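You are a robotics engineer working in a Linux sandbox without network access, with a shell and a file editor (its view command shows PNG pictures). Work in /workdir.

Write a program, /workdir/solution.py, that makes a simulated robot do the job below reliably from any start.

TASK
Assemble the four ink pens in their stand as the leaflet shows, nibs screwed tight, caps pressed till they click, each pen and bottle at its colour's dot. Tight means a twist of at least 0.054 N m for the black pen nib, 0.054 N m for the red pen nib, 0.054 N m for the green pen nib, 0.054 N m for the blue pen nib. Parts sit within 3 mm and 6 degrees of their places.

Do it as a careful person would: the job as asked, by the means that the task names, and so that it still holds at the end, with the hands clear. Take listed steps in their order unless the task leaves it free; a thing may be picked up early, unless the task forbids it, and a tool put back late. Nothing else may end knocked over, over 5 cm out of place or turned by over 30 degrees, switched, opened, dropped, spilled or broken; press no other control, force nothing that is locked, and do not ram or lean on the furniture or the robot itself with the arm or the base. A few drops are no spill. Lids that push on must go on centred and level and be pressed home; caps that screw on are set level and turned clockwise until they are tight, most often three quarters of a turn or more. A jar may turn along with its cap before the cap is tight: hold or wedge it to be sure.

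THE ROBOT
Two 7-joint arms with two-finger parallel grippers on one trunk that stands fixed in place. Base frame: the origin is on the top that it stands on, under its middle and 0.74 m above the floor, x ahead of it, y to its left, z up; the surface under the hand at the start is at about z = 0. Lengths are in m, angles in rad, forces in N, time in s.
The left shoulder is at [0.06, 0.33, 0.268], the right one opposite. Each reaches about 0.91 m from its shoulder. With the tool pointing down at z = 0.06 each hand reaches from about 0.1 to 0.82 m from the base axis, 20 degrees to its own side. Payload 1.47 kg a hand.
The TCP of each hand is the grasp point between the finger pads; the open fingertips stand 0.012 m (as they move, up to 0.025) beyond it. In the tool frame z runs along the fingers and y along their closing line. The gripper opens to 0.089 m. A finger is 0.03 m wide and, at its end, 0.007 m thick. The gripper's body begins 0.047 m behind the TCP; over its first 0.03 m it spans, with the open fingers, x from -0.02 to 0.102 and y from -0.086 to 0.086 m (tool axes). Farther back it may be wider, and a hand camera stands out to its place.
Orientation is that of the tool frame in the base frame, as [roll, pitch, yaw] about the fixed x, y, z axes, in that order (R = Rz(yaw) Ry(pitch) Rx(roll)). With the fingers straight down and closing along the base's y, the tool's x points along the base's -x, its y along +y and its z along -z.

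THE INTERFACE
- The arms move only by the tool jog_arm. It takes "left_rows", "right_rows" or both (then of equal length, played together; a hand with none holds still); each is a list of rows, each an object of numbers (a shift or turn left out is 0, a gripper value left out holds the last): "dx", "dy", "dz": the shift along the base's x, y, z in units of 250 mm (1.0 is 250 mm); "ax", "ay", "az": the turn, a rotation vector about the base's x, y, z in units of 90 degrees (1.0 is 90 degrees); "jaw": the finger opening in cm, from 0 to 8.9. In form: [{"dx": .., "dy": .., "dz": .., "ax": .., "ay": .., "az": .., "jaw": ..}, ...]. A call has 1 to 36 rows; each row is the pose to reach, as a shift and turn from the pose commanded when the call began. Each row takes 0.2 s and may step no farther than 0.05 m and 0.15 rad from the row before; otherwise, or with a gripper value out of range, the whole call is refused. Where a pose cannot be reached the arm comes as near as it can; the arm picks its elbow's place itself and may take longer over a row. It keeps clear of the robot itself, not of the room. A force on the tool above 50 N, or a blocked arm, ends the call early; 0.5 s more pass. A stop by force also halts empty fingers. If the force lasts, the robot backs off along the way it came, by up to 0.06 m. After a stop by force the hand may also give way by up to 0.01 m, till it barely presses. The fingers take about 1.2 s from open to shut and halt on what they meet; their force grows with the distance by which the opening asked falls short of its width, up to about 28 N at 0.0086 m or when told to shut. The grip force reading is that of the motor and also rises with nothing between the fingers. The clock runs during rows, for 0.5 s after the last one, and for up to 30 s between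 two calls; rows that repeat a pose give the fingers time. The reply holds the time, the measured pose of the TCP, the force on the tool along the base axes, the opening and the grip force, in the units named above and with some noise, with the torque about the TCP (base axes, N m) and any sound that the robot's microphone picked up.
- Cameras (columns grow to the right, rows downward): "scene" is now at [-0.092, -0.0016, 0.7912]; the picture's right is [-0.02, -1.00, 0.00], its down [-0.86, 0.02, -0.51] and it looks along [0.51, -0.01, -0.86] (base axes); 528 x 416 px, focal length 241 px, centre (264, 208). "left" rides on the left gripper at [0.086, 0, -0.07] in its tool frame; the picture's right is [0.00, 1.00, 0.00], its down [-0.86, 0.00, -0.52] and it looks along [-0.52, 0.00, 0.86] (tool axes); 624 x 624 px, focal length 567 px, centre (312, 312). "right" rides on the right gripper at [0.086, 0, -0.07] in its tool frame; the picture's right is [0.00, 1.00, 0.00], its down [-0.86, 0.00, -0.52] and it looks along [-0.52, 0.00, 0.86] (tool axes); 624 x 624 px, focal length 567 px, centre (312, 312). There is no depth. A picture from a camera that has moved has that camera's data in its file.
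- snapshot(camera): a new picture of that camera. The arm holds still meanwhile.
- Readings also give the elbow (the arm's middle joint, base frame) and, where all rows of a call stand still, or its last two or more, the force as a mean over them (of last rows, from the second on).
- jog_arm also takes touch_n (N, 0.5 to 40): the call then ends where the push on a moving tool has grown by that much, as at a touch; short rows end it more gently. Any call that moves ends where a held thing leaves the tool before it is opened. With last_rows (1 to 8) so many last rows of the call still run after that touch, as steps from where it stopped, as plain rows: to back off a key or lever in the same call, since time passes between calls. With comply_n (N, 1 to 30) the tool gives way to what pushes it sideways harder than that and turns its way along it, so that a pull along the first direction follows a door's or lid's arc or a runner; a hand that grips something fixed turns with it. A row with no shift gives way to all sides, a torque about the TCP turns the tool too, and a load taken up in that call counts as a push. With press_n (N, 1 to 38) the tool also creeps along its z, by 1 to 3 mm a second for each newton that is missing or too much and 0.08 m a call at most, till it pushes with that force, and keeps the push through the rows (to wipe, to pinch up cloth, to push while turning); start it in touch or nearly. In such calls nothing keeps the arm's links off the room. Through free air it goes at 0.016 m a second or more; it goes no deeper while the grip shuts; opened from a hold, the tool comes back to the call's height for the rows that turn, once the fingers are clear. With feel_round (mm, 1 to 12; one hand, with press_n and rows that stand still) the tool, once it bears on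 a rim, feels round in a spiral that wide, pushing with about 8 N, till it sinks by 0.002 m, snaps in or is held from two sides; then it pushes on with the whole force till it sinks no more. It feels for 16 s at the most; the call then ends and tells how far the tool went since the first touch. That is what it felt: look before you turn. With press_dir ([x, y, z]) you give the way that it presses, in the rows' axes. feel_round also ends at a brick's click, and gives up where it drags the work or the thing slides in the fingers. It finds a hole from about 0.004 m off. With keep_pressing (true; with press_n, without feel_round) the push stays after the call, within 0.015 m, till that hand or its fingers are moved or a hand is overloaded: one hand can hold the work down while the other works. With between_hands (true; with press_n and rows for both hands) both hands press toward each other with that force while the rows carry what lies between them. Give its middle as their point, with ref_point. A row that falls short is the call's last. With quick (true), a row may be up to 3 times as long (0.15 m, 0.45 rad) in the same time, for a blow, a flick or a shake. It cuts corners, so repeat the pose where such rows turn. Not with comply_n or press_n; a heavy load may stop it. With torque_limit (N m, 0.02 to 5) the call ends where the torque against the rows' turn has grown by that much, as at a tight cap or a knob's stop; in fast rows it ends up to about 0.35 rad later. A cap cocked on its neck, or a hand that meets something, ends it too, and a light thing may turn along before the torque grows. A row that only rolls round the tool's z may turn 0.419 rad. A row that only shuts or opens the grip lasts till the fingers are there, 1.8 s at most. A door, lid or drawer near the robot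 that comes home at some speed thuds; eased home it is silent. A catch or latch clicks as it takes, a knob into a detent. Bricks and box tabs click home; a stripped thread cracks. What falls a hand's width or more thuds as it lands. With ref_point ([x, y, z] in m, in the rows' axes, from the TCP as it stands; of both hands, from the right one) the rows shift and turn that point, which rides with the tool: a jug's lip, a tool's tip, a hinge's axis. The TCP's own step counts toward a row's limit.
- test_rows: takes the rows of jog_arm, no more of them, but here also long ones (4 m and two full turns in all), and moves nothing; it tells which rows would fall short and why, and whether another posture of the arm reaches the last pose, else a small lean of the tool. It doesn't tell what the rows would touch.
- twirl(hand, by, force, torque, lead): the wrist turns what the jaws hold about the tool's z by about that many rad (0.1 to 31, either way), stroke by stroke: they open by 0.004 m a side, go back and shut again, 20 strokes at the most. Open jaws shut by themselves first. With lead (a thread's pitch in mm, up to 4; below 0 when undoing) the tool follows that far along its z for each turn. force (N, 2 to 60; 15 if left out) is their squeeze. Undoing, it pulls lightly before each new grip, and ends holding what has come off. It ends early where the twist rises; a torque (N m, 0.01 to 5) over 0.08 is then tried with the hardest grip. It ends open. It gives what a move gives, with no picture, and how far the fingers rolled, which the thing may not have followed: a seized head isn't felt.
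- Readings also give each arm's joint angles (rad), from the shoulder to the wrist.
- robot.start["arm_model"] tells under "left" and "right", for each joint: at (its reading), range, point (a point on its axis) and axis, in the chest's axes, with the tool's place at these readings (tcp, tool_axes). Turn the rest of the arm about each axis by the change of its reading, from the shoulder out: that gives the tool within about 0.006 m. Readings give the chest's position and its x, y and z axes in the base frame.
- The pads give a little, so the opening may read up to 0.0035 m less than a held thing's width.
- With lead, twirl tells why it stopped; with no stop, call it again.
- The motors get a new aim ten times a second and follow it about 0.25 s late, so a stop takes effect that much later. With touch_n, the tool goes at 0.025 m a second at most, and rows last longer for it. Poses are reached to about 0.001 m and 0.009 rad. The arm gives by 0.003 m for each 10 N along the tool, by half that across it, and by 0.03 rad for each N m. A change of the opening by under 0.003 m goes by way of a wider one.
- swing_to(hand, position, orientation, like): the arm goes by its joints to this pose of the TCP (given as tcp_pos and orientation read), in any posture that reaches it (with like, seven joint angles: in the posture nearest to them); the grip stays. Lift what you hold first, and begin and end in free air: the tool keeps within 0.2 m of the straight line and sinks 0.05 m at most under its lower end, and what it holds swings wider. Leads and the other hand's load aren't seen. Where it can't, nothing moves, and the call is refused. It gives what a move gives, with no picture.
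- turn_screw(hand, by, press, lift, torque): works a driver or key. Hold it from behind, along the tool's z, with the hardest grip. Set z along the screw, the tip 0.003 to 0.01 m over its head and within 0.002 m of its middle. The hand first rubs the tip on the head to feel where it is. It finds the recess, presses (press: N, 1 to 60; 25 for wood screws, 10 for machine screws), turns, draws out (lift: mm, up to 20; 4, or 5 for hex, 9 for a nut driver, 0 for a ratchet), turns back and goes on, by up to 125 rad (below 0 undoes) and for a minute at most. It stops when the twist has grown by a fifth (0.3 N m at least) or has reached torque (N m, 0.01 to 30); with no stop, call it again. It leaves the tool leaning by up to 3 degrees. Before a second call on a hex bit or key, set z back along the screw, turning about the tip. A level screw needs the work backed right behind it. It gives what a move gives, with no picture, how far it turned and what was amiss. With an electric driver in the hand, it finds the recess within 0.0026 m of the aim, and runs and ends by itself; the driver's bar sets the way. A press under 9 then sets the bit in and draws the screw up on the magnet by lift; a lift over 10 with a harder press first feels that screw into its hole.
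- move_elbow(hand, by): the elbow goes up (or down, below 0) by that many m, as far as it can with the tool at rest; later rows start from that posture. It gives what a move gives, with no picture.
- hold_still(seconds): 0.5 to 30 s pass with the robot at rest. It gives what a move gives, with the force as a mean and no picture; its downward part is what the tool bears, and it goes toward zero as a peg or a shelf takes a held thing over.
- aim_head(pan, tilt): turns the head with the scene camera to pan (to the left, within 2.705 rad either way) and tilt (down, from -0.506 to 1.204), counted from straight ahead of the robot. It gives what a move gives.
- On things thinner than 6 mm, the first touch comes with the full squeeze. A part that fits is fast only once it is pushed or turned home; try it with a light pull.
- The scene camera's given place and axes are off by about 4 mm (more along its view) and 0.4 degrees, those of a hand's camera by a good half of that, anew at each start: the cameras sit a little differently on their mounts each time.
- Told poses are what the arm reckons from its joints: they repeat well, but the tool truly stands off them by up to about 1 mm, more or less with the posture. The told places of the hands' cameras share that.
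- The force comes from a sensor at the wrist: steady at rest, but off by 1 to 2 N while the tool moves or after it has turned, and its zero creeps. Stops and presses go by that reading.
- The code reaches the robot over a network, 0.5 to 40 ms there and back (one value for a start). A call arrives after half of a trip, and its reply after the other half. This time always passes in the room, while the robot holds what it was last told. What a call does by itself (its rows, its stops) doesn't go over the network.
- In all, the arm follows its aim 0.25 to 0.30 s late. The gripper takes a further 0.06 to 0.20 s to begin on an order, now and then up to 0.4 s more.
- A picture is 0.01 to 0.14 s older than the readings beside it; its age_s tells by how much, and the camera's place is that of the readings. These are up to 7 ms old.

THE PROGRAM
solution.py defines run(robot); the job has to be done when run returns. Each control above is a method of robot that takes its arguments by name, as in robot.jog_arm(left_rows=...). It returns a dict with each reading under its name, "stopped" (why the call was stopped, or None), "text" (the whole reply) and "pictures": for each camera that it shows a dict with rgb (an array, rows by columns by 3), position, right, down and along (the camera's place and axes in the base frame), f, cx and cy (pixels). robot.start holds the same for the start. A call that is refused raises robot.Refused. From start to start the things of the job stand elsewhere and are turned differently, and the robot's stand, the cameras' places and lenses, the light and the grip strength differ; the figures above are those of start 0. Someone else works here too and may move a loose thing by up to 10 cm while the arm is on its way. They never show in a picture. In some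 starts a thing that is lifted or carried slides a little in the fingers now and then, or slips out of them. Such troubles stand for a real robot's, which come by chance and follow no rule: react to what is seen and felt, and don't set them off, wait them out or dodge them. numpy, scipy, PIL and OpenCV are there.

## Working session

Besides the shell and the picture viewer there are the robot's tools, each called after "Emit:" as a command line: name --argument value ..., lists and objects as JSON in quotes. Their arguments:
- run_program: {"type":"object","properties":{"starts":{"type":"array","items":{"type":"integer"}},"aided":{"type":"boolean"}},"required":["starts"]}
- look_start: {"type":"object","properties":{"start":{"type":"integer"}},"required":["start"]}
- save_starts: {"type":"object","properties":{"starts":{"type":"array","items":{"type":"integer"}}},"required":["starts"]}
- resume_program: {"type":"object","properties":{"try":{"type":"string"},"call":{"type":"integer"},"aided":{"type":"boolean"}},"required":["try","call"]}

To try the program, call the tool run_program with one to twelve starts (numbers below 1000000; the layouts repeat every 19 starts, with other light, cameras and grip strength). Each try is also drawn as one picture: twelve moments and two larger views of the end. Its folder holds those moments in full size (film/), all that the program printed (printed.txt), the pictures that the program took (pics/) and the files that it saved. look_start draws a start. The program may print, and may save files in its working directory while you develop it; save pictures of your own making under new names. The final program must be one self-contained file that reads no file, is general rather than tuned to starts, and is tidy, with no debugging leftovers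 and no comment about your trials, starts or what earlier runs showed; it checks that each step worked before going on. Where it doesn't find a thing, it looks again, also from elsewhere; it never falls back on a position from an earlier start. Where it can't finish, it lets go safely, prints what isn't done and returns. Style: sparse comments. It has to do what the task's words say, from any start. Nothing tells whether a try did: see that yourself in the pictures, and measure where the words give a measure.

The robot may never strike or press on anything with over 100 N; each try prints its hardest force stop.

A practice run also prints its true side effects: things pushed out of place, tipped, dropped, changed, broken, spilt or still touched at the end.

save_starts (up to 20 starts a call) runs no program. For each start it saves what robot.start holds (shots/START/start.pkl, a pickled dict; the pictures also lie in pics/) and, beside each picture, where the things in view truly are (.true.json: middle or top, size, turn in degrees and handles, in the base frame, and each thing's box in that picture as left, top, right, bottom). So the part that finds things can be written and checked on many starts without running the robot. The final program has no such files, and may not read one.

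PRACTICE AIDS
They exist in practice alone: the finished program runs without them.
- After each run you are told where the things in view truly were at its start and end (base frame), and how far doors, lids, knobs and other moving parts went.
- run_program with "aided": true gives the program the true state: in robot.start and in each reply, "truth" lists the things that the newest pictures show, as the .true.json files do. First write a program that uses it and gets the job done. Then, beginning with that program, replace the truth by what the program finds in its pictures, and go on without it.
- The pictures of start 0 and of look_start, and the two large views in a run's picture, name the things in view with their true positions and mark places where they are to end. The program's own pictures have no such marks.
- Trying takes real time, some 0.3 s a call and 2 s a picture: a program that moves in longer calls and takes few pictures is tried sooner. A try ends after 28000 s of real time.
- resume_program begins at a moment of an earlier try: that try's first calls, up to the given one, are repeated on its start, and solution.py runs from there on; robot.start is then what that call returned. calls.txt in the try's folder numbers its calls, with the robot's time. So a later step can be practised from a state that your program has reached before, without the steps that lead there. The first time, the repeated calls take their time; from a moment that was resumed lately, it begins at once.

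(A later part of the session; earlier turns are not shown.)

```bash
cd /workdir && cat dev/src/00_head.py dev/src/40_arm.py dev/src/50_plan.py
```

```text
"""Assemble four ink pens and stow two bottles in their stand, in the leaflet's order."""
import contextlib
import itertools
import re
from dataclasses import dataclass, replace

import cv2
import numpy as np
from scipy.ndimage import gaussian_filter1d, maximum_filter1d
from scipy.spatial import cKDTree
from scipy.spatial.transform import Rotation

MM = 0.001
PI = np.pi
UP = np.array([0.0, 0.0, 1.0])
DOWN = np.diag([-1.0, 1.0, -1.0])
INKS = ("black", "red", "green", "blue")
FILLINGS = ("sepia", "white")

STAND_TOP = 28 * MM
PEN_HOLES = np.array([78, 26, -26, -78]) * MM
WELLS = np.array([136, -136]) * MM
DOT_ROW = -30 * MM
RACK_TOP = 26 * MM
RACK_FLOOR = 6 * MM
BOARD_TOP = 12 * MM
HOLDER_TOPS = {"rack": RACK_TOP, "board": BOARD_TOP}
HOLDER_HALF = np.array([50, 100]) * MM
HOLDER_GRID = np.array([(x, y, 0) for x in (-26, 26) for y in (-78, -26, 26, 78)]) * MM

WIDE_OPEN = 0.089
PAD_HALF = 15.5 * MM
PAD_MIDDLE = np.array([0.0, 0.0, 0.015])
CAMERA_AT = np.array([0.0857, 0.0, -0.0703])
CAMERA_LEAN = 0.5436
HEAD_POST = np.array([-0.1, 0.0, 0.0])


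# ---------------------------------------------------------------- geometry

def unit(v):
    return v / np.maximum(np.linalg.norm(v, axis=-1, keepdims=True), 1e-12)


def norm(v):
    return float(np.linalg.norm(v))


def turn(vector):
    return cv2.Rodrigues(np.asarray(vector, float))[0]


def turn_vector(matrix):
    return Rotation.from_matrix(matrix).as_rotvec()


def yawed(angle):
    return turn(UP * angle)


def heading(angle):
    return np.array([np.cos(angle), np.sin(angle), 0.0])


def bearing(v):
    return float(np.arctan2(v[1], v[0]))


def wrap(angle, period=2 * PI):
    return (angle + period / 2) % period - period / 2


def swing(a, b):
    """The shortest rotation vector that takes direction a to direction b."""
    axis = np.cross(a, b)
    return unit(axis) * np.arctan2(norm(axis), a @ b)


def circle(radius, z=0.0, count=48):
    angles = np.arange(count) * 2 * PI / count
    return np.stack([radius * np.cos(angles), radius * np.sin(angles), np.full(count, z)], 1)


@dataclass(frozen=True, eq=False)
class Pose:
    p: np.ndarray
    R: np.ndarray

    def __matmul__(self, other):
        return Pose(self.p + self.R @ other.p, self.R @ other.R)

    def __call__(self, points):
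        return np.asarray(points, float) @ self.R.T + self.p

    def inverse(self):
        return Pose(-self.R.T @ self.p, self.R.T)

    def shifted(self, by):
        return Pose(self.p + by, self.R)

    def turned(self, vector, about):
        R = turn(vector)
        return Pose(about + R @ (self.p - about), R @ self.R)

    @property
    def axis(self):
        return self.R[:, 2]

    @property
    def yaw(self):
        return bearing(self.R[:, 0])


def level(x, y, z, yaw=0.0):
    return Pose(np.array([x, y, z], float), yawed(yaw))


# ---------------------------------------------------------------- arms

class Trouble(Exception):
    """A step went wrong; the job looks again and retries."""


class Stuck(Trouble):
    """Nothing can be done for a part just now; the others of its kind come first."""


class OutOfReach(Trouble):
    """The arm cannot get to a pose; another one may do."""


class Link:
    """The robot's controls together with its newest readings."""

    def __init__(self, robot):
        self.robot = robot
        self.readings = dict(robot.start)
        self.subject = None
        self.clicked = set()

    def call(self, control, **arguments):
        try:
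            reply = getattr(self.robot, control)(**arguments)
        except self.robot.Refused as refusal:
            raise OutOfReach(f"{control} was refused: {refusal}") from refusal
        self.readings.update(reply)
        if re.search(r"^heard.*(snap|click)", reply.get("text", ""), re.MULTILINE):
            self.clicked.add(self.subject)
        return reply


class Chain:
    """An arm's kinematics."""

    def __init__(self, model, chest):
        self.at = np.array(model["at"])
        self.limits = np.array(model["range"])
        self.points = chest(model["point"])
        self.axes = unit(np.array(model["axis"]) @ chest.R.T)
        axes = Rotation.from_matrix(np.transpose(model["tool_axes"])).as_matrix()
        self.tool = chest @ Pose(np.array(model["tcp"]), axes)
        self.shoulder = self.points[0]

    def forward(self, joints):
        R, p = np.eye(3), np.zeros(3)
        points, axes = [], []
        for point, axis, angle in zip(self.points, self.axes, joints - self.at):
            points.append(R @ point + p)
            axes.append(R @ axis)
            R = R @ turn(axis * angle)
            p = points[-1] - R @ point
        return Pose(p, R) @ self.tool, np.array(points), np.array(axes)

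    def solve(self, goal, joints):
        """Joint angles near the given ones, leaning to a raised elbow; None if the goal is out of reach."""
        for round_ in range(12):
            tool, points, axes = self.forward(joints)
            error = np.r_[goal.p - tool.p, 0.3 * cv2.Rodrigues(goal.R @ tool.R.T)[0][:, 0]]
            if round_ and norm(error) < 1.5 * MM:
                return joints
            slopes = np.vstack([np.cross(axes, tool.p - points).T, 0.3 * axes.T])
            drift = np.zeros(7)
            drift[2] = -np.clip(0.5 * joints[2], -0.2, 0.2) if round_ == 0 else 0
            step = drift + slopes.T @ np.linalg.solve(slopes @ slopes.T + 2e-4 * np.eye(6), error - slopes @ drift)
            joints = joints + step / max(1, norm(step) / 0.5)
        return None

    def posture(self, goal):
        """The natural joint angles for a pose, elbow up; None if it has none within the limits."""
        yaw, lean = yaw_and_lean(goal)
        wrist = goal.p - 0.25 * goal.axis
        azimuth = bearing(wrist - self.shoulder)
        senses = np.sign(self.axes[:, 2])
        joints = np.array([senses[0] * azimuth, -0.3, 0, 2.5, 0, 0.85, senses[6] * wrap(yaw - azimuth - PI)])
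        for share in np.linspace(0, 1, int(norm(lean) / 0.4) + 1)[::-1]:
            solved = self.solve(goal.turned(-share * lean, wrist), joints)
            joints = joints if solved is None else solved
        joints[6] = wrap(joints[6])
        return joints if solved is not None and self.room(joints).min() > 0.04 else None

    def room(self, joints):
        """Each joint's distance from its nearer limit."""
        return np.minimum(joints - self.limits[:, 0], self.limits[:, 1] - joints)


def tool_pose(position, yaw, lean=(0, 0, 0)):
    """The tool pointing down with its camera facing along yaw, then leant by a level rotation vector."""
    return Pose(np.asarray(position, float), turn(lean) @ yawed(yaw) @ DOWN)


def yaw_and_lean(pose):
    lean = swing(-UP, pose.axis)
    return bearing(-(turn(-lean) @ pose.R)[:, 0]), lean


def view_pose(target, yaw, slant, distance):
    """The tool's pose at which its camera faces the target, at this slant from the vertical."""
    tool = tool_pose(np.zeros(3), yaw, np.cross(heading(yaw), UP) * (slant - CAMERA_LEAN))
    sight = heading(yaw) * np.sin(slant) - UP * np.cos(slant)
    return tool.shifted(target - sight * distance - tool(CAMERA_AT))


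def straight(start, goal, step=0.04, angle=0.13):
    """Poses along a straight move. The last step is short, as the arm lands truest after a short one."""
    shift, rotation = goal.p - start.p, turn_vector(goal.R @ start.R.T)
    count = max(1, int(np.ceil(max(norm(shift) / step, norm(rotation) / angle) - 1e-6)))
    shares = list(np.arange(1, count + 1) / count)
    last = 1 / max(norm(shift) / (3 * MM), norm(rotation) / 0.03, 1e-6)
    if last < 0.55 / count:
        shares.insert(-1, 1 - last)
    return [Pose(start.p + s * shift, turn(s * rotation) @ start.R) for s in shares]


def in_steps(way):
    """The poses of a way after its first one, with more between them where a row would be too long."""
    poses = []
    for a, b in zip(way, way[1:]):
        poses += straight(a, b) if norm(b.p - a.p) > 0.04 or norm(turn_vector(b.R @ a.R.T)) > 0.14 else [b]
    return poses


class Arm:
    """One arm. Its poses are in the frame that both arms share after calibration."""

    def __init__(self, link, side):
        self.link, self.side = link, side
        self.sense = 1 if side == "left" else -1
        chest = Pose(np.array(link.readings["chest position"]), np.array(link.readings["chest axes"]).T)
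        self.chain = Chain(link.readings["arm_model"][side], chest)
        self.mount = Pose(np.zeros(3), np.eye(3))
        self.offset = np.zeros(3)
        self.white = np.ones(3)
        self.calibrated = False
        self.commanded, self.arrivals = self.told, 1
        self.held = None
        self.parked = False

    def read(self, name):
        return np.array(self.link.readings[f"{self.side}_{name}"], float)

    @property
    def told(self):
        return Pose(self.read("tcp_pos"), Rotation.from_euler("xyz", self.read("orientation")).as_matrix())

    @property
    def pose(self):
        return self.told.shifted(self.offset)

    @property
    def aim(self):
        return self.commanded.shifted(self.offset)

    @property
    def joints(self):
        return self.read("joint angles")

    @property
    def opening(self):
        return float(self.read("opening"))

    @property
    def holds(self):
        return self.opening > self.held.squeeze + 4 * MM

    def rows(self, poses, jaw=None):
        rows = []
        for pose in poses:
            values = np.r_[(pose.p - self.aim.p) / 0.25, turn_vector(pose.R @ self.aim.R.T) / (PI / 2)]
            rows.append(dict(zip(("dx", "dy", "dz", "ax", "ay", "az"), values.tolist())))
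            if jaw is not None:
                rows[-1]["jaw"] = round(min(float(jaw), WIDE_OPEN) * 100, 3)
        return {f"{self.side}_rows": rows}

    def follow(self, poses, jaw=None, **options):
        """Plays the poses as rows and keeps track of the pose that is then commanded."""
        for first in range(0, len(poses), 36):
            batch = poses[first:first + 36]
            way = [self.aim] + batch
            reply = self.link.call("jog_arm", **self.rows(batch, jaw), **options)
            if "press_n" in options or "comply_n" in options:
                self.forget_aim()
            elif reply["stopped"]:
                self.commanded = self.nearest_on(way).shifted(-self.offset)
            else:
                self.commanded = batch[-1].shifted(-self.offset)
            self.refine_aim(moved=norm(way[0].p - way[-1].p) > 2 * MM and not options)
            if reply["stopped"]:
                break
        return reply

    def nearest_on(self, way):
        fine = [pose for a, b in zip(way, way[1:]) for pose in straight(a, b, 0.4 * MM, 0.004)]
        here = self.pose
        return min(fine, key=lambda pose: norm(pose.p - here.p) + 0.05 * norm(pose.R - here.R))

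    def forget_aim(self):
        self.commanded, self.arrivals = self.told, 1

    def refine_aim(self, moved):
        shift, rotation = self.told.p - self.commanded.p, turn_vector(self.told.R @ self.commanded.R.T)
        if norm(self.read("ft_force")) > 3.5:
            return
        if norm(shift) > 3 * MM or norm(rotation) > 0.03:
            self.forget_aim()
        elif moved:
            self.arrivals += 1
            gain = max(1 / self.arrivals, 0.1)
            self.commanded = Pose(self.commanded.p + gain * shift, turn(gain * rotation) @ self.commanded.R)

    def move(self, goal, step=0.04, **options):
        return self.follow(straight(self.aim, goal, step), **options)

    def swing(self, goal, joints):
        told = goal.shifted(-self.offset)
        reply = self.link.call("swing_to", hand=self.side, position=told.p.tolist(), like=joints.tolist(),
                               orientation=Rotation.from_matrix(told.R).as_euler("xyz").tolist())
        self.commanded, self.arrivals = told, 6
        self.refine_aim(moved=False)
        return reply

    def reaches(self, poses):
        return "fall short" not in self.link.call("test_rows", **self.rows(poses))["text"]

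    def set_jaw(self, opening):
        return self.follow([self.aim], jaw=opening)

    def look(self):
        return Picture(self.link.call("snapshot", camera=self.side)["pictures"][self.side], self)


# ---------------------------------------------------------------- keeping clear

SAFE_HEIGHT = 0.105
TIP_GAP = 1.5 * MM
JAW_MARGIN = 10 * MM
GRIPS = {"barrel": (56, 64), "cartridge": (59,), "nib": (7, 10.5, 14), "cap": (20, 27), "bottle": (26, 31)}
PINCHES = [(0, aside * MM) for aside in (0, 7, -7, 12, -12, 15, -15)] + [(tilt, 0) for tilt in (0.35, -0.35, 0.7, -0.7, 1, -1)]


def block_points(outline, top, spacing=5 * MM):
    (x0, y0, _), (x1, y1, _) = outline.min(0), outline.max(0)
    xs, ys = (np.linspace(a, b, int((b - a) / spacing) + 2) for a, b in ((x0, x1), (y0, y1)))
    return np.array([(x, y, -depth) for x in xs for y in ys
                     for depth in (np.arange(0, top, spacing) if x in (x0, x1) or y in (y0, y1) else [0])])


def skin_points(shape):
    heights = np.linspace(0, shape.length, int(shape.length / (5 * MM)) + 2)
    return np.vstack([circle(np.interp(z, *shape.profile.T), z, 12) for z in heights])


SKINS = {kind: skin_points(shape) for kind, shape in SHAPES.items()}
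SKINS["stand"] = np.vstack([block_points(STAND_OUTLINE, STAND_TOP)]
                           + [block_points(rectangle(-18, 6, y, y + 22) * MM, MM) - UP * 0.02 for y in (-190, 168)])
SKINS["rack"] = block_points(HOLDER_OUTLINE, RACK_TOP)
SKINS["board"] = np.vstack([block_points(HOLDER_OUTLINE, BOARD_TOP)]
                           + [circle(r * MM, z * MM, 8) + peg for peg in HOLDER_GRID for r, z in ((6, 5), (6, 10), (2, 10))])
SKINS["leaflet"] = np.array([(x, y, z) for y in np.linspace(-0.21, 0.21, 29) for share in np.linspace(0, 1, 20)
                             for x, z in ((0.139 * share, 0.265 * share), (0.193 - 0.1 * share, 0.18 * share))])


def box_gap(points, boxes):
    """The least distance from the points to the boxes."""
    if not len(points):
        return np.inf
    beyond = np.maximum(boxes[:, None, 0] - points, points - boxes[:, None, 1])
    return float((np.linalg.norm(np.maximum(beyond, 0), axis=-1) + np.minimum(beyond.max(-1), 0)).min())


def clearance(tool, boxes, obstacles, within=0.03):
    """How far boxes that ride with the tool stay from the obstacles, up to `within`."""
    local = tool.inverse()(obstacles)
    near = ((local > boxes[:, 0].min(0) - within) & (local < boxes[:, 1].max(0) + within)).all(1)
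    return min(within, box_gap(local[near], boxes))


def lowest(tool, boxes):
    return float(tool.p[2] + np.minimum(boxes[:, 0] * tool.R[2], boxes[:, 1] * tool.R[2]).sum(1).min())


def link_balls(chain, joints):
    """Centres of balls that cover the wrist and the forearm."""
    tool, points, _ = chain.forward(joints)
    bend = tool.p - tool.axis * ((tool.p - points[5]) @ tool.axis)
    corners = [points[6], bend, points[5], points[3]]
    return np.vstack([np.linspace(a, b, n) for a, b, n in zip(corners, corners[1:], (3, 3, 8))])


def link_clearance(chain, joints, obstacles, radius=0.06):
    balls = link_balls(chain, joints)
    near = obstacles[obstacles[:, 2] > balls[:, 2].min() - radius - 0.04]
    apart = np.linalg.norm(balls[:, None] - near, axis=-1).min() if len(near) else np.inf
    return min(apart, balls[:, 2].min()) - radius


def strain(chain, joints):
    """A cost for postures near the joints' limits."""
    return float((ramp(chain.room(joints), np.array([0.5, 0.4, 0.5, 0.25, 0.5, 0.4, 1.0]), -0.1) ** 2).sum())


def hand_boxes(jaw, held=None):
    boxes = [finger_boxes(jaw), BODY_BOXES]
    if held:
        skin = held.pose(SKINS[held.kind])
        boxes.append([[skin.min(0), skin.max(0)]])
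    return np.vstack(boxes)


def arm_skin(arm):
    ball = 0.06 * unit(np.array([v for v in itertools.product((-1.0, 0, 1), repeat=3) if any(v)]))
    corners = np.vstack([box_corners(box) for box in hand_boxes(arm.opening, arm.held)])
    upper_arm = np.linspace(arm.chain.shoulder - 0.03 * UP, arm.read("elbow"), 12)
    return np.vstack([(link_balls(arm.chain, arm.joints)[:, None] + ball).reshape(-1, 3),
                      (upper_arm[:, None] + circle(0.115, 0, 24)).reshape(-1, 3),
                      (arm.pose(corners)[:, None] + 0.3 * ball[::2]).reshape(-1, 3)])


def route(arm, goal, obstacles, jaw):
    """Poses and joint angles along a swing above all loose things, from over the hand to over the goal."""
    def clear(pose, joints):
        return (lowest(pose, boxes) > SAFE_HEIGHT - 8 * MM and clearance(pose, boxes, obstacles) > margin
                and link_clearance(chain, joints, obstacles) > margin - 0.01)

    chain, boxes = arm.chain, hand_boxes(jaw, arm.held)
    for margin, height in itertools.product((0.015, 0.005), np.arange(SAFE_HEIGHT, 0.4, 0.015)):
        first, last = (pose.shifted(UP * max(0, height - lowest(pose, boxes))) for pose in (arm.aim, goal))
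        begin, end = chain.solve(first, arm.joints), chain.posture(last)
        if begin is None or end is None:
            continue
        count = int(max(norm(last.p - first.p) / 0.02, norm(end - begin) / 0.1)) + 2
        angles = np.linspace(begin, end, count)
        way = list(zip([first] + [chain.forward(joints)[0] for joints in angles[1:-1]] + [last], angles))
        if all(clear(*stop) for stop in way[:0:-1]):
            return way
    raise OutOfReach(f"the {arm.side} arm has no clear way")


def standing_grasps(part):
    """Grasps with their costs. A tilted hand, held back a little, gets at parts close to the arm's own base."""
    tip = fingertip(part.shape.width)
    yaws = part.pose.yaw + np.radians(np.arange(0, 360, 60 if part.kind == "barrel" else 15))
    slants = [(0, 0)] + list(itertools.product((0.25, -0.25, 0.5, -0.5, 0.75, -0.75, 1, -1), (0, 7 * MM, 11 * MM)))
    for yaw, (tilt, back), (rank, height) in itertools.product(yaws, slants, enumerate(GRIPS[part.kind])):
        tool = tool_pose(part.at(height * MM + tip), yaw)
        tool = tool.turned(tool.R[:, 1] * tilt, part.at((height + 8) * MM))
        yield 0.4 * rank + 3 * abs(tilt) + 100 * back, tool.shifted(-back * unit(tool.axis * [1, 1, 0]))


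def pinch(point, yaw, tilt, aside, depth, width):
    """The tool with the lowest part of its pads round this point and reaching this far below it."""
    tool = tool_pose(np.zeros(3), yaw, np.cross(UP, heading(yaw)) * tilt)
    return tool.shifted(point - depth * UP - tool([aside - np.sign(tilt) * PAD_HALF, 0, fingertip(width)]))


def lying_grasps(part, floor):
    """The hand leans over the part's top end, so that it need not turn quite level to hold the part upright."""
    way, slope = bearing(part.pose.axis), np.arcsin(part.pose.axis[2])
    grips = enumerate(GRIPS[part.kind])
    for (rank, height), camera, lean in itertools.product(grips, (1, -1), np.radians([10, 20, 30, 40, 50, 60])):
        point, angle = part.at(height * MM), lean + slope
        depth = min(point[2] - floor(point)[0] - TIP_GAP, 10 * MM)
        if 0.15 < angle < 1.2 and depth > MM:
            tool = tool_pose(np.zeros(3), way + PI * (camera < 0), np.cross(UP, heading(way)) * lean)
            crossing = camera * (min(depth / np.sin(lean), 2 * PAD_HALF - 6 * MM) - PAD_HALF)
            yield 0.2 * rank + 2 * abs(angle - 0.5), tool.shifted(point - tool([crossing, 0, fingertip(part.shape.width)]))


def seating_grasps(part, floor):
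    return standing_grasps(part) if part.upright else lying_grasps(part, floor)


def side_pinches(part, floor):
    """Grasps that are good enough to move the part elsewhere, however it lies."""
    stout = part.shape.profile[part.shape.profile[:, 1] > 0.95 * part.shape.radius, 0]
    step = 180 if abs(part.pose.axis[2]) < 0.95 else 15
    yaws = bearing(part.pose.axis) + np.radians(np.arange(0, 360, step))
    for height, yaw, (tilt, aside) in itertools.product(np.linspace(stout[0] + 4 * MM, stout[-1] - 4 * MM, 7), yaws, PINCHES):
        point = part.at(height)
        depth = min(point[2] - floor(point)[0] - TIP_GAP, 9 * MM)
        for shallow, depth in enumerate((depth, 2.5 * MM) if depth > 5 * MM else [depth]):
            if part.top - point[2] < 0.045 and depth > 1.5 * MM:
                cost = 20 * abs(height - stout.mean()) + 2 * abs(tilt) + 40 * abs(aside) + 0.6 * shallow
                yield cost, pinch(point, yaw, tilt, aside, depth, part.shape.width)


def end_pinches(part, floor):
    """Grasps by both ends, for a part that lies along a wall."""
    length = part.shape.length
    lower = min(part.at(0)[2], part.at(length)[2])
    depth = part.middle[2] - max(floor(part.middle, 0)[0] + TIP_GAP, lower - 9 * MM)
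    if abs(part.pose.axis[2]) < 0.4 and depth > 1.5 * MM:
        for side, (tilt, aside), skew in itertools.product((1, -1), PINCHES, np.array([0, 3, -3, 6, -6]) * MM):
            yaw = bearing(part.pose.axis) + side * PI / 2 + 2 * skew / length
            if not (tilt and skew):
                tool = pinch(part.middle, yaw, tilt, aside - np.sign(aside) * abs(skew), depth, length)
                yield 2 * abs(tilt) + 40 * abs(aside) + 60 * abs(skew), tool


def gripped(part, tool, opening=0.0):
    """The part in the tool's frame once the fingers have centred it; the opening tells flats from corners."""
    held = part.placed(tool.inverse() @ part.pose)
    pose = held.pose
    if held.endwise:
        return part.placed(pose.turned(swing(pose.axis, unit(pose.axis * [0, 1, 0])), held.middle).shifted(held.middle * [0, -1, 0]))
    waist = pose.p + pose.axis * ((PAD_MIDDLE - pose.p) @ pose.axis)
    pose = pose.turned(swing(pose.axis, unit(pose.axis * [1, 0, 1])), waist).shifted(waist * [0, -1, 0])
    across = turn(pose.axis * PI / 6 * (opening > part.shape.width + 1.5 * MM))[:, 1]
    return part.placed(Pose(pose.p, np.column_stack([np.cross(across, pose.axis), across, pose.axis])))
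```

```bash
cd /workdir && cat dev/src/55_scene.py dev/src/60_hands.py
```

```text
# ---------------------------------------------------------------- the scene

WORK_AREA = np.array([0.4, 0.6])
ALL_PARTS = (list(itertools.product(("barrel", "cartridge", "nib", "cap"), INKS))
             + [("bottle", filling) for filling in FILLINGS])
RESTING_TILTS = {"barrel": [90], "cartridge": [90], "nib": [90, 108], "cap": [90], "bottle": [90]}


class Scene:
    """Where things were last seen."""

    def __init__(self, stand):
        self.fixtures = {"stand": stand}
        self.places = {}
        self.parts = {}
        self.lost = {}
        self.seated = set()

    @property
    def stand(self):
        return self.fixtures["stand"]

    def put(self, part):
        self.lost.pop(part.key, None)
        self.parts[part.key] = part

    def lose(self, key):
        """The part has to be seen again; until then the hands keep clear of its last place."""
        if key in self.parts:
            self.lost[key] = self.parts.pop(key)

    def place_leaflet(self, pictures):
        leaflet = find_leaflet(pictures)
        if leaflet:
            self.fixtures["leaflet"] = leaflet

    def blocks(self):
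        return [(self.fixtures[name], outline) for name, outline in OUTLINES.items() if name in self.fixtures]

    def floor(self, points, margin=3 * MM):
        """The height of the surface under each point."""
        points = np.atleast_2d(points)
        heights = np.zeros(len(points))
        for pose, outline in self.blocks():
            local = pose.inverse()(points)
            heights[((local > outline.min(0) - margin) & (local < outline.max(0) + margin))[:, :2].all(1)] = pose.p[2]
        return heights

    def on_table(self, points, margin=0.0):
        return (np.abs(self.stand.inverse()(points)[:, :2]) < WORK_AREA + margin).all(1)

    def sunk(self, part):
        """How deep a standing part is in a hole."""
        depth = self.floor(part.pose.p)[0] - part.pose.p[2]
        return min(depth, 22 * MM) if part.upright and depth > 5 * MM else 0.0

    def others(self, key):
        return [part for part in self.parts.values() if part.key != key]

    def obstacles(self, *but):
        return np.vstack([pose(SKINS[name]) for name, pose in self.fixtures.items()]
                         + [part.pose(SKINS[part.kind]) for key, part in (self.parts | self.lost).items() if key not in but])

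    def evidence(self, pictures, parts):
        evidence = Evidence(pictures)
        if "leaflet" in self.fixtures:
            evidence.cover(self.fixtures["leaflet"](LEAFLET_PRINT))
        for y in np.r_[PEN_HOLES, WELLS]:
            for spot in STAND_MARKS:
                evidence.cover(self.stand(spot + [0, y, 0]))
        for pose, outline in self.blocks():
            evidence.cover_shade(pose(outline) * [1, 1, 0])
        for part in parts:
            evidence.account_for(part)
        return evidence

    def likeness(self, part, evidence):
        score, views = evidence.likeness(telltales(*part.key, self.sunk(part)), part.pose.p[None], part.pose.axis[None])
        return float(score[0]), float(views[0])

    def fit(self, part, pictures, slack=2 * MM, free=False):
        """The part fitted to the pictures' edges, and the share of its edges that was found."""
        def place(x, _=None):
            return part.pose.turned(x[3:], part.middle).shifted(x[:3])

        lift, lean = (slack, 0.1) if free else (0.4 * MM, 0.004)
        spin = 0.1 if part.kind == "barrel" or not part.upright else 1e-3
        reach = int(np.clip(2.5 * slack * max(picture.scale(part.middle) for picture in pictures), 5, 24))
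        sunk = self.sunk(part)
        x, support = fit_edges(part.shape, pictures, place, [slack, slack, lift, lean, lean, spin], (reach, 4, 3),
                               self.others(part.key), part.pose.p[2] + sunk + MM if sunk else -1)
        return part.placed(place(x)), support

    def guesses(self, kind, height, blobs, leaning):
        """Ways in which a part could make these blobs: rows of its point at this height, its bearing and its tilt.

        Each set of rows comes with their spread and with how deep the part is then in a hole.
        """
        def rows(tilt, z):
            spots = np.array([picture.on_plane(centre, z) for picture, centre in blobs]).reshape(-1, 3)
            ways = np.arange(18) * PI / 9 if tilt else [0]
            return np.array([(*spot, way, tilt) for spot in spots[self.on_table(spots)] for way in ways]).reshape(-1, 5)

        for tilt, floor in itertools.product(np.radians([0] + RESTING_TILTS[kind]), (0, BOARD_TOP, RACK_TOP, STAND_TOP)):
            resting = rows(tilt, floor + ((SHAPES[kind].profile - [height, 0]) @ [-np.cos(tilt), np.sin(tilt)]).max())
            yield resting[np.abs(self.floor(resting[:, :3]) - floor) < MM], [3 * MM, 3 * MM, 0, 0.12, 0], 0.0
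        if "rack" in self.fixtures and kind in ("barrel", "cartridge"):
            rack, sunk = self.fixtures["rack"], RACK_TOP - RACK_FLOOR
            holes = rack(HOLDER_GRID + UP * (height - sunk))
            yield np.array([(*hole, rack.yaw, 0) for hole in holes]), [MM, MM, 0, 0, 0], sunk
        if leaning:
            grid = itertools.product(np.radians(np.arange(20, 170, 20)), np.arange(0.012, 0.1, 0.012))
            yield np.vstack([rows(tilt, z) for tilt, z in grid]), [4 * MM, 4 * MM, 4 * MM, 0.15, 0.15], 0.0

    def candidates(self, evidence, colour, kinds, leaning):
        """Parts that would explain the blobs of this paint, the likeliest first, and whether their tilt is free."""
        def merit(rows):
            axes = directions(rows[:, 3], rows[:, 4])
            return evidence.likeness(telltales(kind, colour, sunk), rows[:, :3] - height * axes, axes)[0]

        blobs, ranked = list(evidence.blobs(colour)), []
        for kind in sorted(set(kinds)):
            height = telltales(kind, colour)[0][0][[0, -1], 0].mean()
            for rows, spread, sunk in self.guesses(kind, height, blobs, kind == leaning):
                merits = np.concatenate([[]] + [merit(rows[i:i + 4000]) for i in range(0, len(rows), 4000)])
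                rows = rows[np.argsort(-merits)[:np.sum(merits > 0.22)]]
                while len(rows):
                    near, free = np.linalg.norm(rows[:, :2] - rows[0, :2], axis=1) < 0.02, spread[4] > 0
                    row, score = climb(merit, rows[near][:200], np.array(spread), *((6, 100) if free else (3, 30)))
                    ranked.append((score, Part(kind, colour, resting_pose(row[:3], height, *row[3:])), free))
                    rows = rows[~near]
        ranked.sort(key=lambda entry: -entry[0])
        return [(part, free) for score, part, free in ranked if score > 0.3
                and not any(s > score + 0.2 and norm(rival.middle - part.middle) < 0.02 for s, rival, _ in ranked)][:30]

    def settle(self, part, pictures, free):
        """Fits the part as resting on its surface, or as leaning on something if that fits clearly better."""
        fits = [(part, 0.0) if free else self.fit(part, pictures)]
        doubtful = free or 0.35 < fits[0][1] < 0.8 and not self.sunk(part)
        if doubtful and sum(picture.shows(part.middle)[0] for picture in pictures) > 1:
            leaning, support = self.fit(fits[0][0], pictures, 4 * MM, free=True)
            fits.append((leaning, support - 0.1))
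        part, support = max(fits, key=lambda fit: fit[1])
        return part, support - 0.1 * (part.pose.axis[2] < -0.95)

    def spot_parts(self, pictures, known=(), wanted=(None, None)):
        """The parts that the pictures show besides the known ones. The wanted one may lean any way."""
        def rating(fit):
            score, views = self.likeness(fit[0], evidence)
            return (score + fit[1] + 0.2 * min(views, 2)) * (score > 0.3 and fit[1] > 0.5 and views > 0.4)

        evidence = self.evidence(pictures, known)
        taken, found = {part.key for part in known}, []
        for colour in ("green", "blue", "red", "black"):
            for _ in range(3):
                keys = [key for key in ALL_PARTS
                        if key not in taken and colour == ("black" if key[0] == "bottle" else key[1])]
                candidates = self.candidates(evidence, colour, [kind for kind, _ in keys], wanted in keys and wanted[0])
                fits = [self.settle(option, pictures, free) for part, free in candidates
                        for option in lookalikes(part, pictures) if option.key in keys]
                count = len(found)
                while fits and rating(best := max(fits, key=rating)):
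                    note("  spotted", best[0], self.likeness(best[0], evidence), best[1])
                    found.append(best[0])
                    taken.add(best[0].key)
                    evidence.account_for(best[0])
                    fits = [fit for fit in fits if fit[0].key not in taken]
                if len(found) == count:
                    break
        return found

    def in_full_view(self, part, picture):
        skin = part.pose(SKINS[part.kind])
        return np.mean(picture.shows(skin) & ~hidden(picture.pose.p, skin, self.others(part.key))) > 0.9

    def confirm(self, part, pictures, slack=2 * MM):
        """The part refitted, if the pictures show it where it is thought to be."""
        fitted, support = self.fit(part, pictures, slack)
        score, views = self.likeness(fitted, Evidence(pictures))
        note("  confirm", part, (fitted.middle - part.middle) * 1000, score, views, support)
        return fitted if score > 0.2 and support > 0.4 and score + support > 0.85 else None

    def confirm_seated(self, part, pictures, highest=0.0):
        """The part refitted, if the pictures show it in this seat, or perched over it up to that height."""
        def place(x, _=None):
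            return start.turned([x[3], x[4], 0], start.p).shifted(x[:3])

        fits, lean = [], 0.04 if len(pictures) > 1 else 0.006
        for rise in np.arange(0, max(highest - part.pose.p[2], MM), 4 * MM):
            start = part.pose.shifted(UP * rise)
            x, support = fit_edges(part.shape, pictures, place, [0.7 * MM, 0.7 * MM, 1.5 * MM, lean, lean], (10, 4, 3),
                                   self.others(part.key), STAND_TOP + MM)
            fits.append((support - 0.1 * (rise > 0), part.placed(place(x))))
        support, fitted = max(fits, key=lambda fit: fit[0])
        score = self.likeness(fitted, Evidence(pictures))[0]
        note("  seated?", part, (fitted.middle - part.middle) * 1000, fitted.pose.axis * 1000, score, support, len(pictures))
        alike = self.shows_pale_end(fitted, pictures) if part.kind == "cartridge" else score > 0.2
        return fitted if support > 0.6 and alike else None

    def shows_pale_end(self, cartridge, pictures):
        """Whether the cartridge's end is evenly bright, where an empty barrel would show its dark bore."""
        verdicts, others = [], [part for part in self.parts.values() if part.colour != cartridge.colour]
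        for picture in pictures:
            front = unit((picture.pose.p - cartridge.middle) * [1, 1, 0]) * cartridge.shape.radius
            spots = np.linspace(cartridge.at(66 * MM), cartridge.at(74 * MM), 17) + front
            if (picture.shows(spots) & ~hidden(picture.pose.p, spots, others)).all():
                paleness = sample(picture.image, picture.project(spots)).min(1)
                verdicts.append(paleness.min() > 0.45 * paleness.max())
        return any(verdicts) and all(verdicts)

    def update(self, pictures, wanted=(None, None)):
        if not pictures:
            return
        floors = {key: self.floor(part.middle)[0] for key, part in self.parts.items() if key not in self.seated}
        for name, pose in find_holders(pictures).items():
            shift = norm(self.fixtures.get(name, pose).p - pose.p)
            if shift < 0.2:
                self.fixtures[name] = pose
            for key, floor in floors.items():
                if 0.01 < shift < 0.2 and abs(floor - pose.p[2]) < 1.5 * MM:
                    self.lose(key)
        for key in floors.keys() & self.parts.keys():
            if self.likeness(self.parts[key], Evidence(pictures))[1] > 0.8:
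                self.lose(key)
        for part in self.spot_parts(pictures, list(self.parts.values()), wanted):
            self.put(part)


# ---------------------------------------------------------------- moving and looking

CALIBRATION_VIEWS = ((1.0, 0.85, 0.23), (1.2, 0.15, 0.24), (2.7, 0.54, 0.2), (4.1, 0.3, 0.3), (4.2, 0.62, 0.2))
SURVEY_VIEWS = ((1.0, 0.7, 0.34), (1.6, 0.2, 0.45), (2.2, 0.7, 0.34))
CLOSE_VIEWS = ((1.0, 0.7, 0.25), (2.4, 0.4, 0.25), (3.8, 0.6, 0.25))


class Worker:
    """The two arms at the table. One works at a time while the other waits aside."""

    def __init__(self, robot):
        self.link = Link(robot)
        self.arms = [Arm(self.link, "left"), Arm(self.link, "right")]
        self.scene = None
        self.barred = []
        self.examined = None
        self.random = np.random.default_rng(0)
        posts = [arm.chain.shoulder * [1, 1, 0] for arm in self.arms] + [HEAD_POST]
        self.body = np.vstack([circle(np.interp(z, [0.08, 0.1, 0.2], [0.071, 0.062, 0.055]), z, 32) + post
                               for post in posts for z in np.arange(0, 0.32, 0.012)])

    def other(self, arm):
        return self.arms[arm is self.arms[0]]

    def waiting_line(self, arm):
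        """How far to its own side the arm waits."""
        return max(0.36, 0.47 + arm.sense * self.scene.stand.p[1]) if self.scene else 0.42

    def nearest_arms(self, point):
        """The arms that can work at this point without coming near the other one, the nearer first."""
        near, far = sorted(self.arms, key=lambda arm: abs(point[1] - arm.chain.shoulder[1]))
        shared = near.sense * point[1] < self.waiting_line(near) - 0.25 and norm((point - near.chain.shoulder)[:2]) > 0.22
        return [near, far] if shared else [near]

    def obstacles(self, *but):
        return np.vstack([self.body, self.scene.obstacles(*but)]) if self.scene else self.body

    def effort(self, arm, tool, obstacles):
        """How awkward this pose is for the arm; infinite if it is out of reach or too near to something."""
        if any(arm is which and norm((tool.p - pose.p)[:2]) < 3 * MM and norm(tool.R - pose.R) < 0.2
               for which, pose in self.barred):
            return np.inf
        joints = arm.chain.posture(tool)
        if joints is None or self.scene and not self.scene.on_table(link_balls(arm.chain, joints), 0.04).all():
            return np.inf
        gap = link_clearance(arm.chain, joints, obstacles)
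        return strain(arm.chain, joints) + float(ramp(gap, 0.04, 0.01)) if gap > 0.01 else np.inf

    def travel(self, arm, goal, jaw=None):
        """Goes up, across and down. An empty hand swings by its joints, while a part is carried slowly."""
        def check(reply, pose):
            if reply["stopped"]:
                raise Trouble(f"the {arm.side} arm was stopped: {reply['stopped']}")
            if norm(arm.pose.p - pose.p) > 0.01:
                raise OutOfReach(f"the {arm.side} arm fell short")

        obstacles = np.vstack([self.obstacles(), arm_skin(self.other(arm))])
        poses, angles = zip(*route(arm, goal, obstacles, jaw or arm.opening))
        if poses[0].p[2] > arm.aim.p[2] + MM or jaw and abs(jaw - arm.opening) > 2 * MM:
            check(arm.move(poses[0], 0.03, jaw=jaw), poses[0])
        legs = int(np.abs(angles[-1] - angles[0])[:6].max() / (0.8 if arm.held else 1.5)) + 1
        for leg in np.array_split(np.arange(1, len(poses)), legs):
            end = leg[-1]
            if arm.held:
                check(arm.follow(in_steps([arm.aim, *poses[leg[0]:end + 1]])), poses[end])
            if not arm.held or np.abs(arm.joints - angles[end]).max() > 0.25:
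                check(arm.swing(poses[end], angles[end]), poses[end])
                if np.abs(arm.joints - angles[end])[[1, 3, 4, 5]].max() > 0.15: note("  POSTURE", arm.joints, angles[end])
        if poses[-1].p[2] > goal.p[2] + MM:
            check(arm.move(goal, 0.03), goal)

    def park(self, arm):
        if not arm.parked:
            self.travel(arm, tool_pose([0.33, arm.sense * self.waiting_line(arm), 0.33], arm.sense * 1.9), WIDE_OPEN)
            arm.parked = True

    def go(self, arm, goal, jaw=None, then=None):
        """Takes the arm to the goal, and makes sure that it could go on from there to a further pose."""
        self.park(self.other(arm))
        arm.parked = False
        try:
            self.travel(arm, goal, jaw)
            if then and not arm.reaches(straight(goal, then)):
                raise OutOfReach(f"the {arm.side} arm cannot get down there")
        except OutOfReach as reason:
            note("  BARRED", reason, goal.p * 1000, goal.axis)
            self.barred.append((arm, goal))
            raise

    def within_reach(self, action, *arguments):
        """Repeats an action while it picks poses that turn out to be beyond the arm; those are then avoided."""
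        for _ in range(8):
            with contextlib.suppress(OutOfReach):
                return action(*arguments)
        return action(*arguments)

    def view(self, arm, target, turned, slant, distance):
        """A picture of the target as near to the wished-for view as the arm can take it, in a list of one or none."""
        azimuth, obstacles, boxes = bearing(target - arm.chain.shoulder), self.obstacles(), hand_boxes(WIDE_OPEN)
        pens = [self.scene.parts[key] for key in self.scene.seated] if self.scene else []
        for (slant, distance), more in itertools.product(((slant, distance), (slant, distance + 0.07), (0.85, 0.3)),
                                                         (0, 0.4, -0.4, 0.8, 1.4, 2.2, 3.0)):
            tool = view_pose(target, azimuth + arm.sense * (turned + more), slant, distance)
            if (lowest(tool, boxes) > 0.08 and clearance(tool, boxes, obstacles) > 0.025
                    and not hidden(tool(CAMERA_AT), target + circle(8 * MM, 0, 4), pens).any()
                    and self.effort(arm, tool, obstacles) < 1):
                with contextlib.suppress(OutOfReach):
                    self.go(arm, tool, WIDE_OPEN)
                    return [arm.look()]
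        note("no view", arm.side, target, turned)
        return []

    def views(self, arm, target, wishes, more=0.0):
        return [picture for turned, *rest in wishes for picture in self.view(arm, target, turned + more, *rest)]

    def find_bearings(self):
        """Finds the stand and the leaflet, and calibrates both hand cameras on the stand."""
        for x, y in ((0.31, -0.02), (0.31, 0.15), (0.31, -0.2), (0.42, 0.0), (0.22, 0.0)):
            pictures = self.view(self.arms[y < -0.1], np.array([x, y, 0.03]), 0.95, 0.2, 0.46)
            stand = pictures and find_stand(pictures[0])
            if stand:
                break
        else:
            raise Trouble("the stand is not in sight")
        self.scene = scene = Scene(level(*stand.p[:2], STAND_TOP, stand.yaw))
        self.arms[1].parked = False
        pictures += self.look_behind_stand(self.arms[0])
        scene.place_leaflet(pictures)
        for arm in self.arms:
            self.calibrate(arm)
            own = [picture for picture in pictures if picture.side == arm.side]
            for picture in own:
                picture.correct(arm)
            pictures += self.views(arm, scene.stand([0.02, 0.32 * arm.sense, 0]), SURVEY_VIEWS)
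            if not own:
                pictures += self.look_behind_stand(arm)
        scene.place_leaflet(pictures)
        scene.update(pictures)

    def look_behind_stand(self, arm):
        return [picture for y, turned in ((0.1, 1.0), (-0.1, 0.8))
                for picture in self.view(arm, self.scene.stand([0.12, y * arm.sense, 0]), turned, 0.5, 0.45)]

    def calibrate(self, arm):
        scene, pictures = self.scene, []
        for more in (0.0, 0.5, -0.3):
            pictures += self.views(arm, scene.stand([-0.01, 0, 0]), CALIBRATION_VIEWS, more)
            mount, stand, support = calibrate(pictures, scene.stand)
            note("cal", arm.side, mount.p * 1000, turn_vector(mount.R) * 1000, stand.p * 1000, stand.yaw, support, len(pictures))
            if support > 0.7 and len(pictures) > 3:
                break
        else:
            raise Trouble(f"the {arm.side} camera does not show the stand clearly")
        if not self.other(arm).calibrated:
            scene.fixtures["stand"] = level(*stand.p[:2], STAND_TOP, stand.yaw)
        arm.mount, arm.offset, arm.calibrated = mount, scene.stand.p - stand.p, True
        for picture in pictures:
            picture.correct(arm)
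        arm.white = white_balance(pictures, scene.stand)
        for picture in pictures:
            picture.correct(arm)
        scene.places = read_dots(pictures, scene.stand)

    def look_at(self, target, wishes, more=0.0):
        pictures = []
        for arm in self.nearest_arms(target):
            if len(pictures) < 2:
                pictures += self.views(arm, target, wishes, more)
        return pictures

    def examine(self, key):
        """Looks at the part from close by, and tells whether it is really there."""
        self.scene.lose(key)
        self.scene.update(self.look_at(self.scene.lost[key].middle, CLOSE_VIEWS, self.random.uniform(0, 0.8)), key)
        self.examined = self.scene.parts.get(key)
        return key in self.scene.parts

    def search(self, key, near):
        """Looks round the table, first near this point, until the part is seen."""
        spots = self.scene.stand([(x, y, 0) for x in (-0.12, 0.12) for y in (-0.46, -0.23, 0, 0.23, 0.46)])
        spots = sorted(spots, key=lambda spot: norm(spot - near))
        for spot, more in [(near, 0.0), (near, 2.8)] + [(spot, self.random.uniform(0, 3)) for spot in spots]:
            self.scene.update(self.look_at(spot * [1, 1, 0] + 0.02 * UP, SURVEY_VIEWS, more), key)
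            if key in self.scene.parts and self.examine(key):
                return
        raise Stuck("it is nowhere in sight")
```

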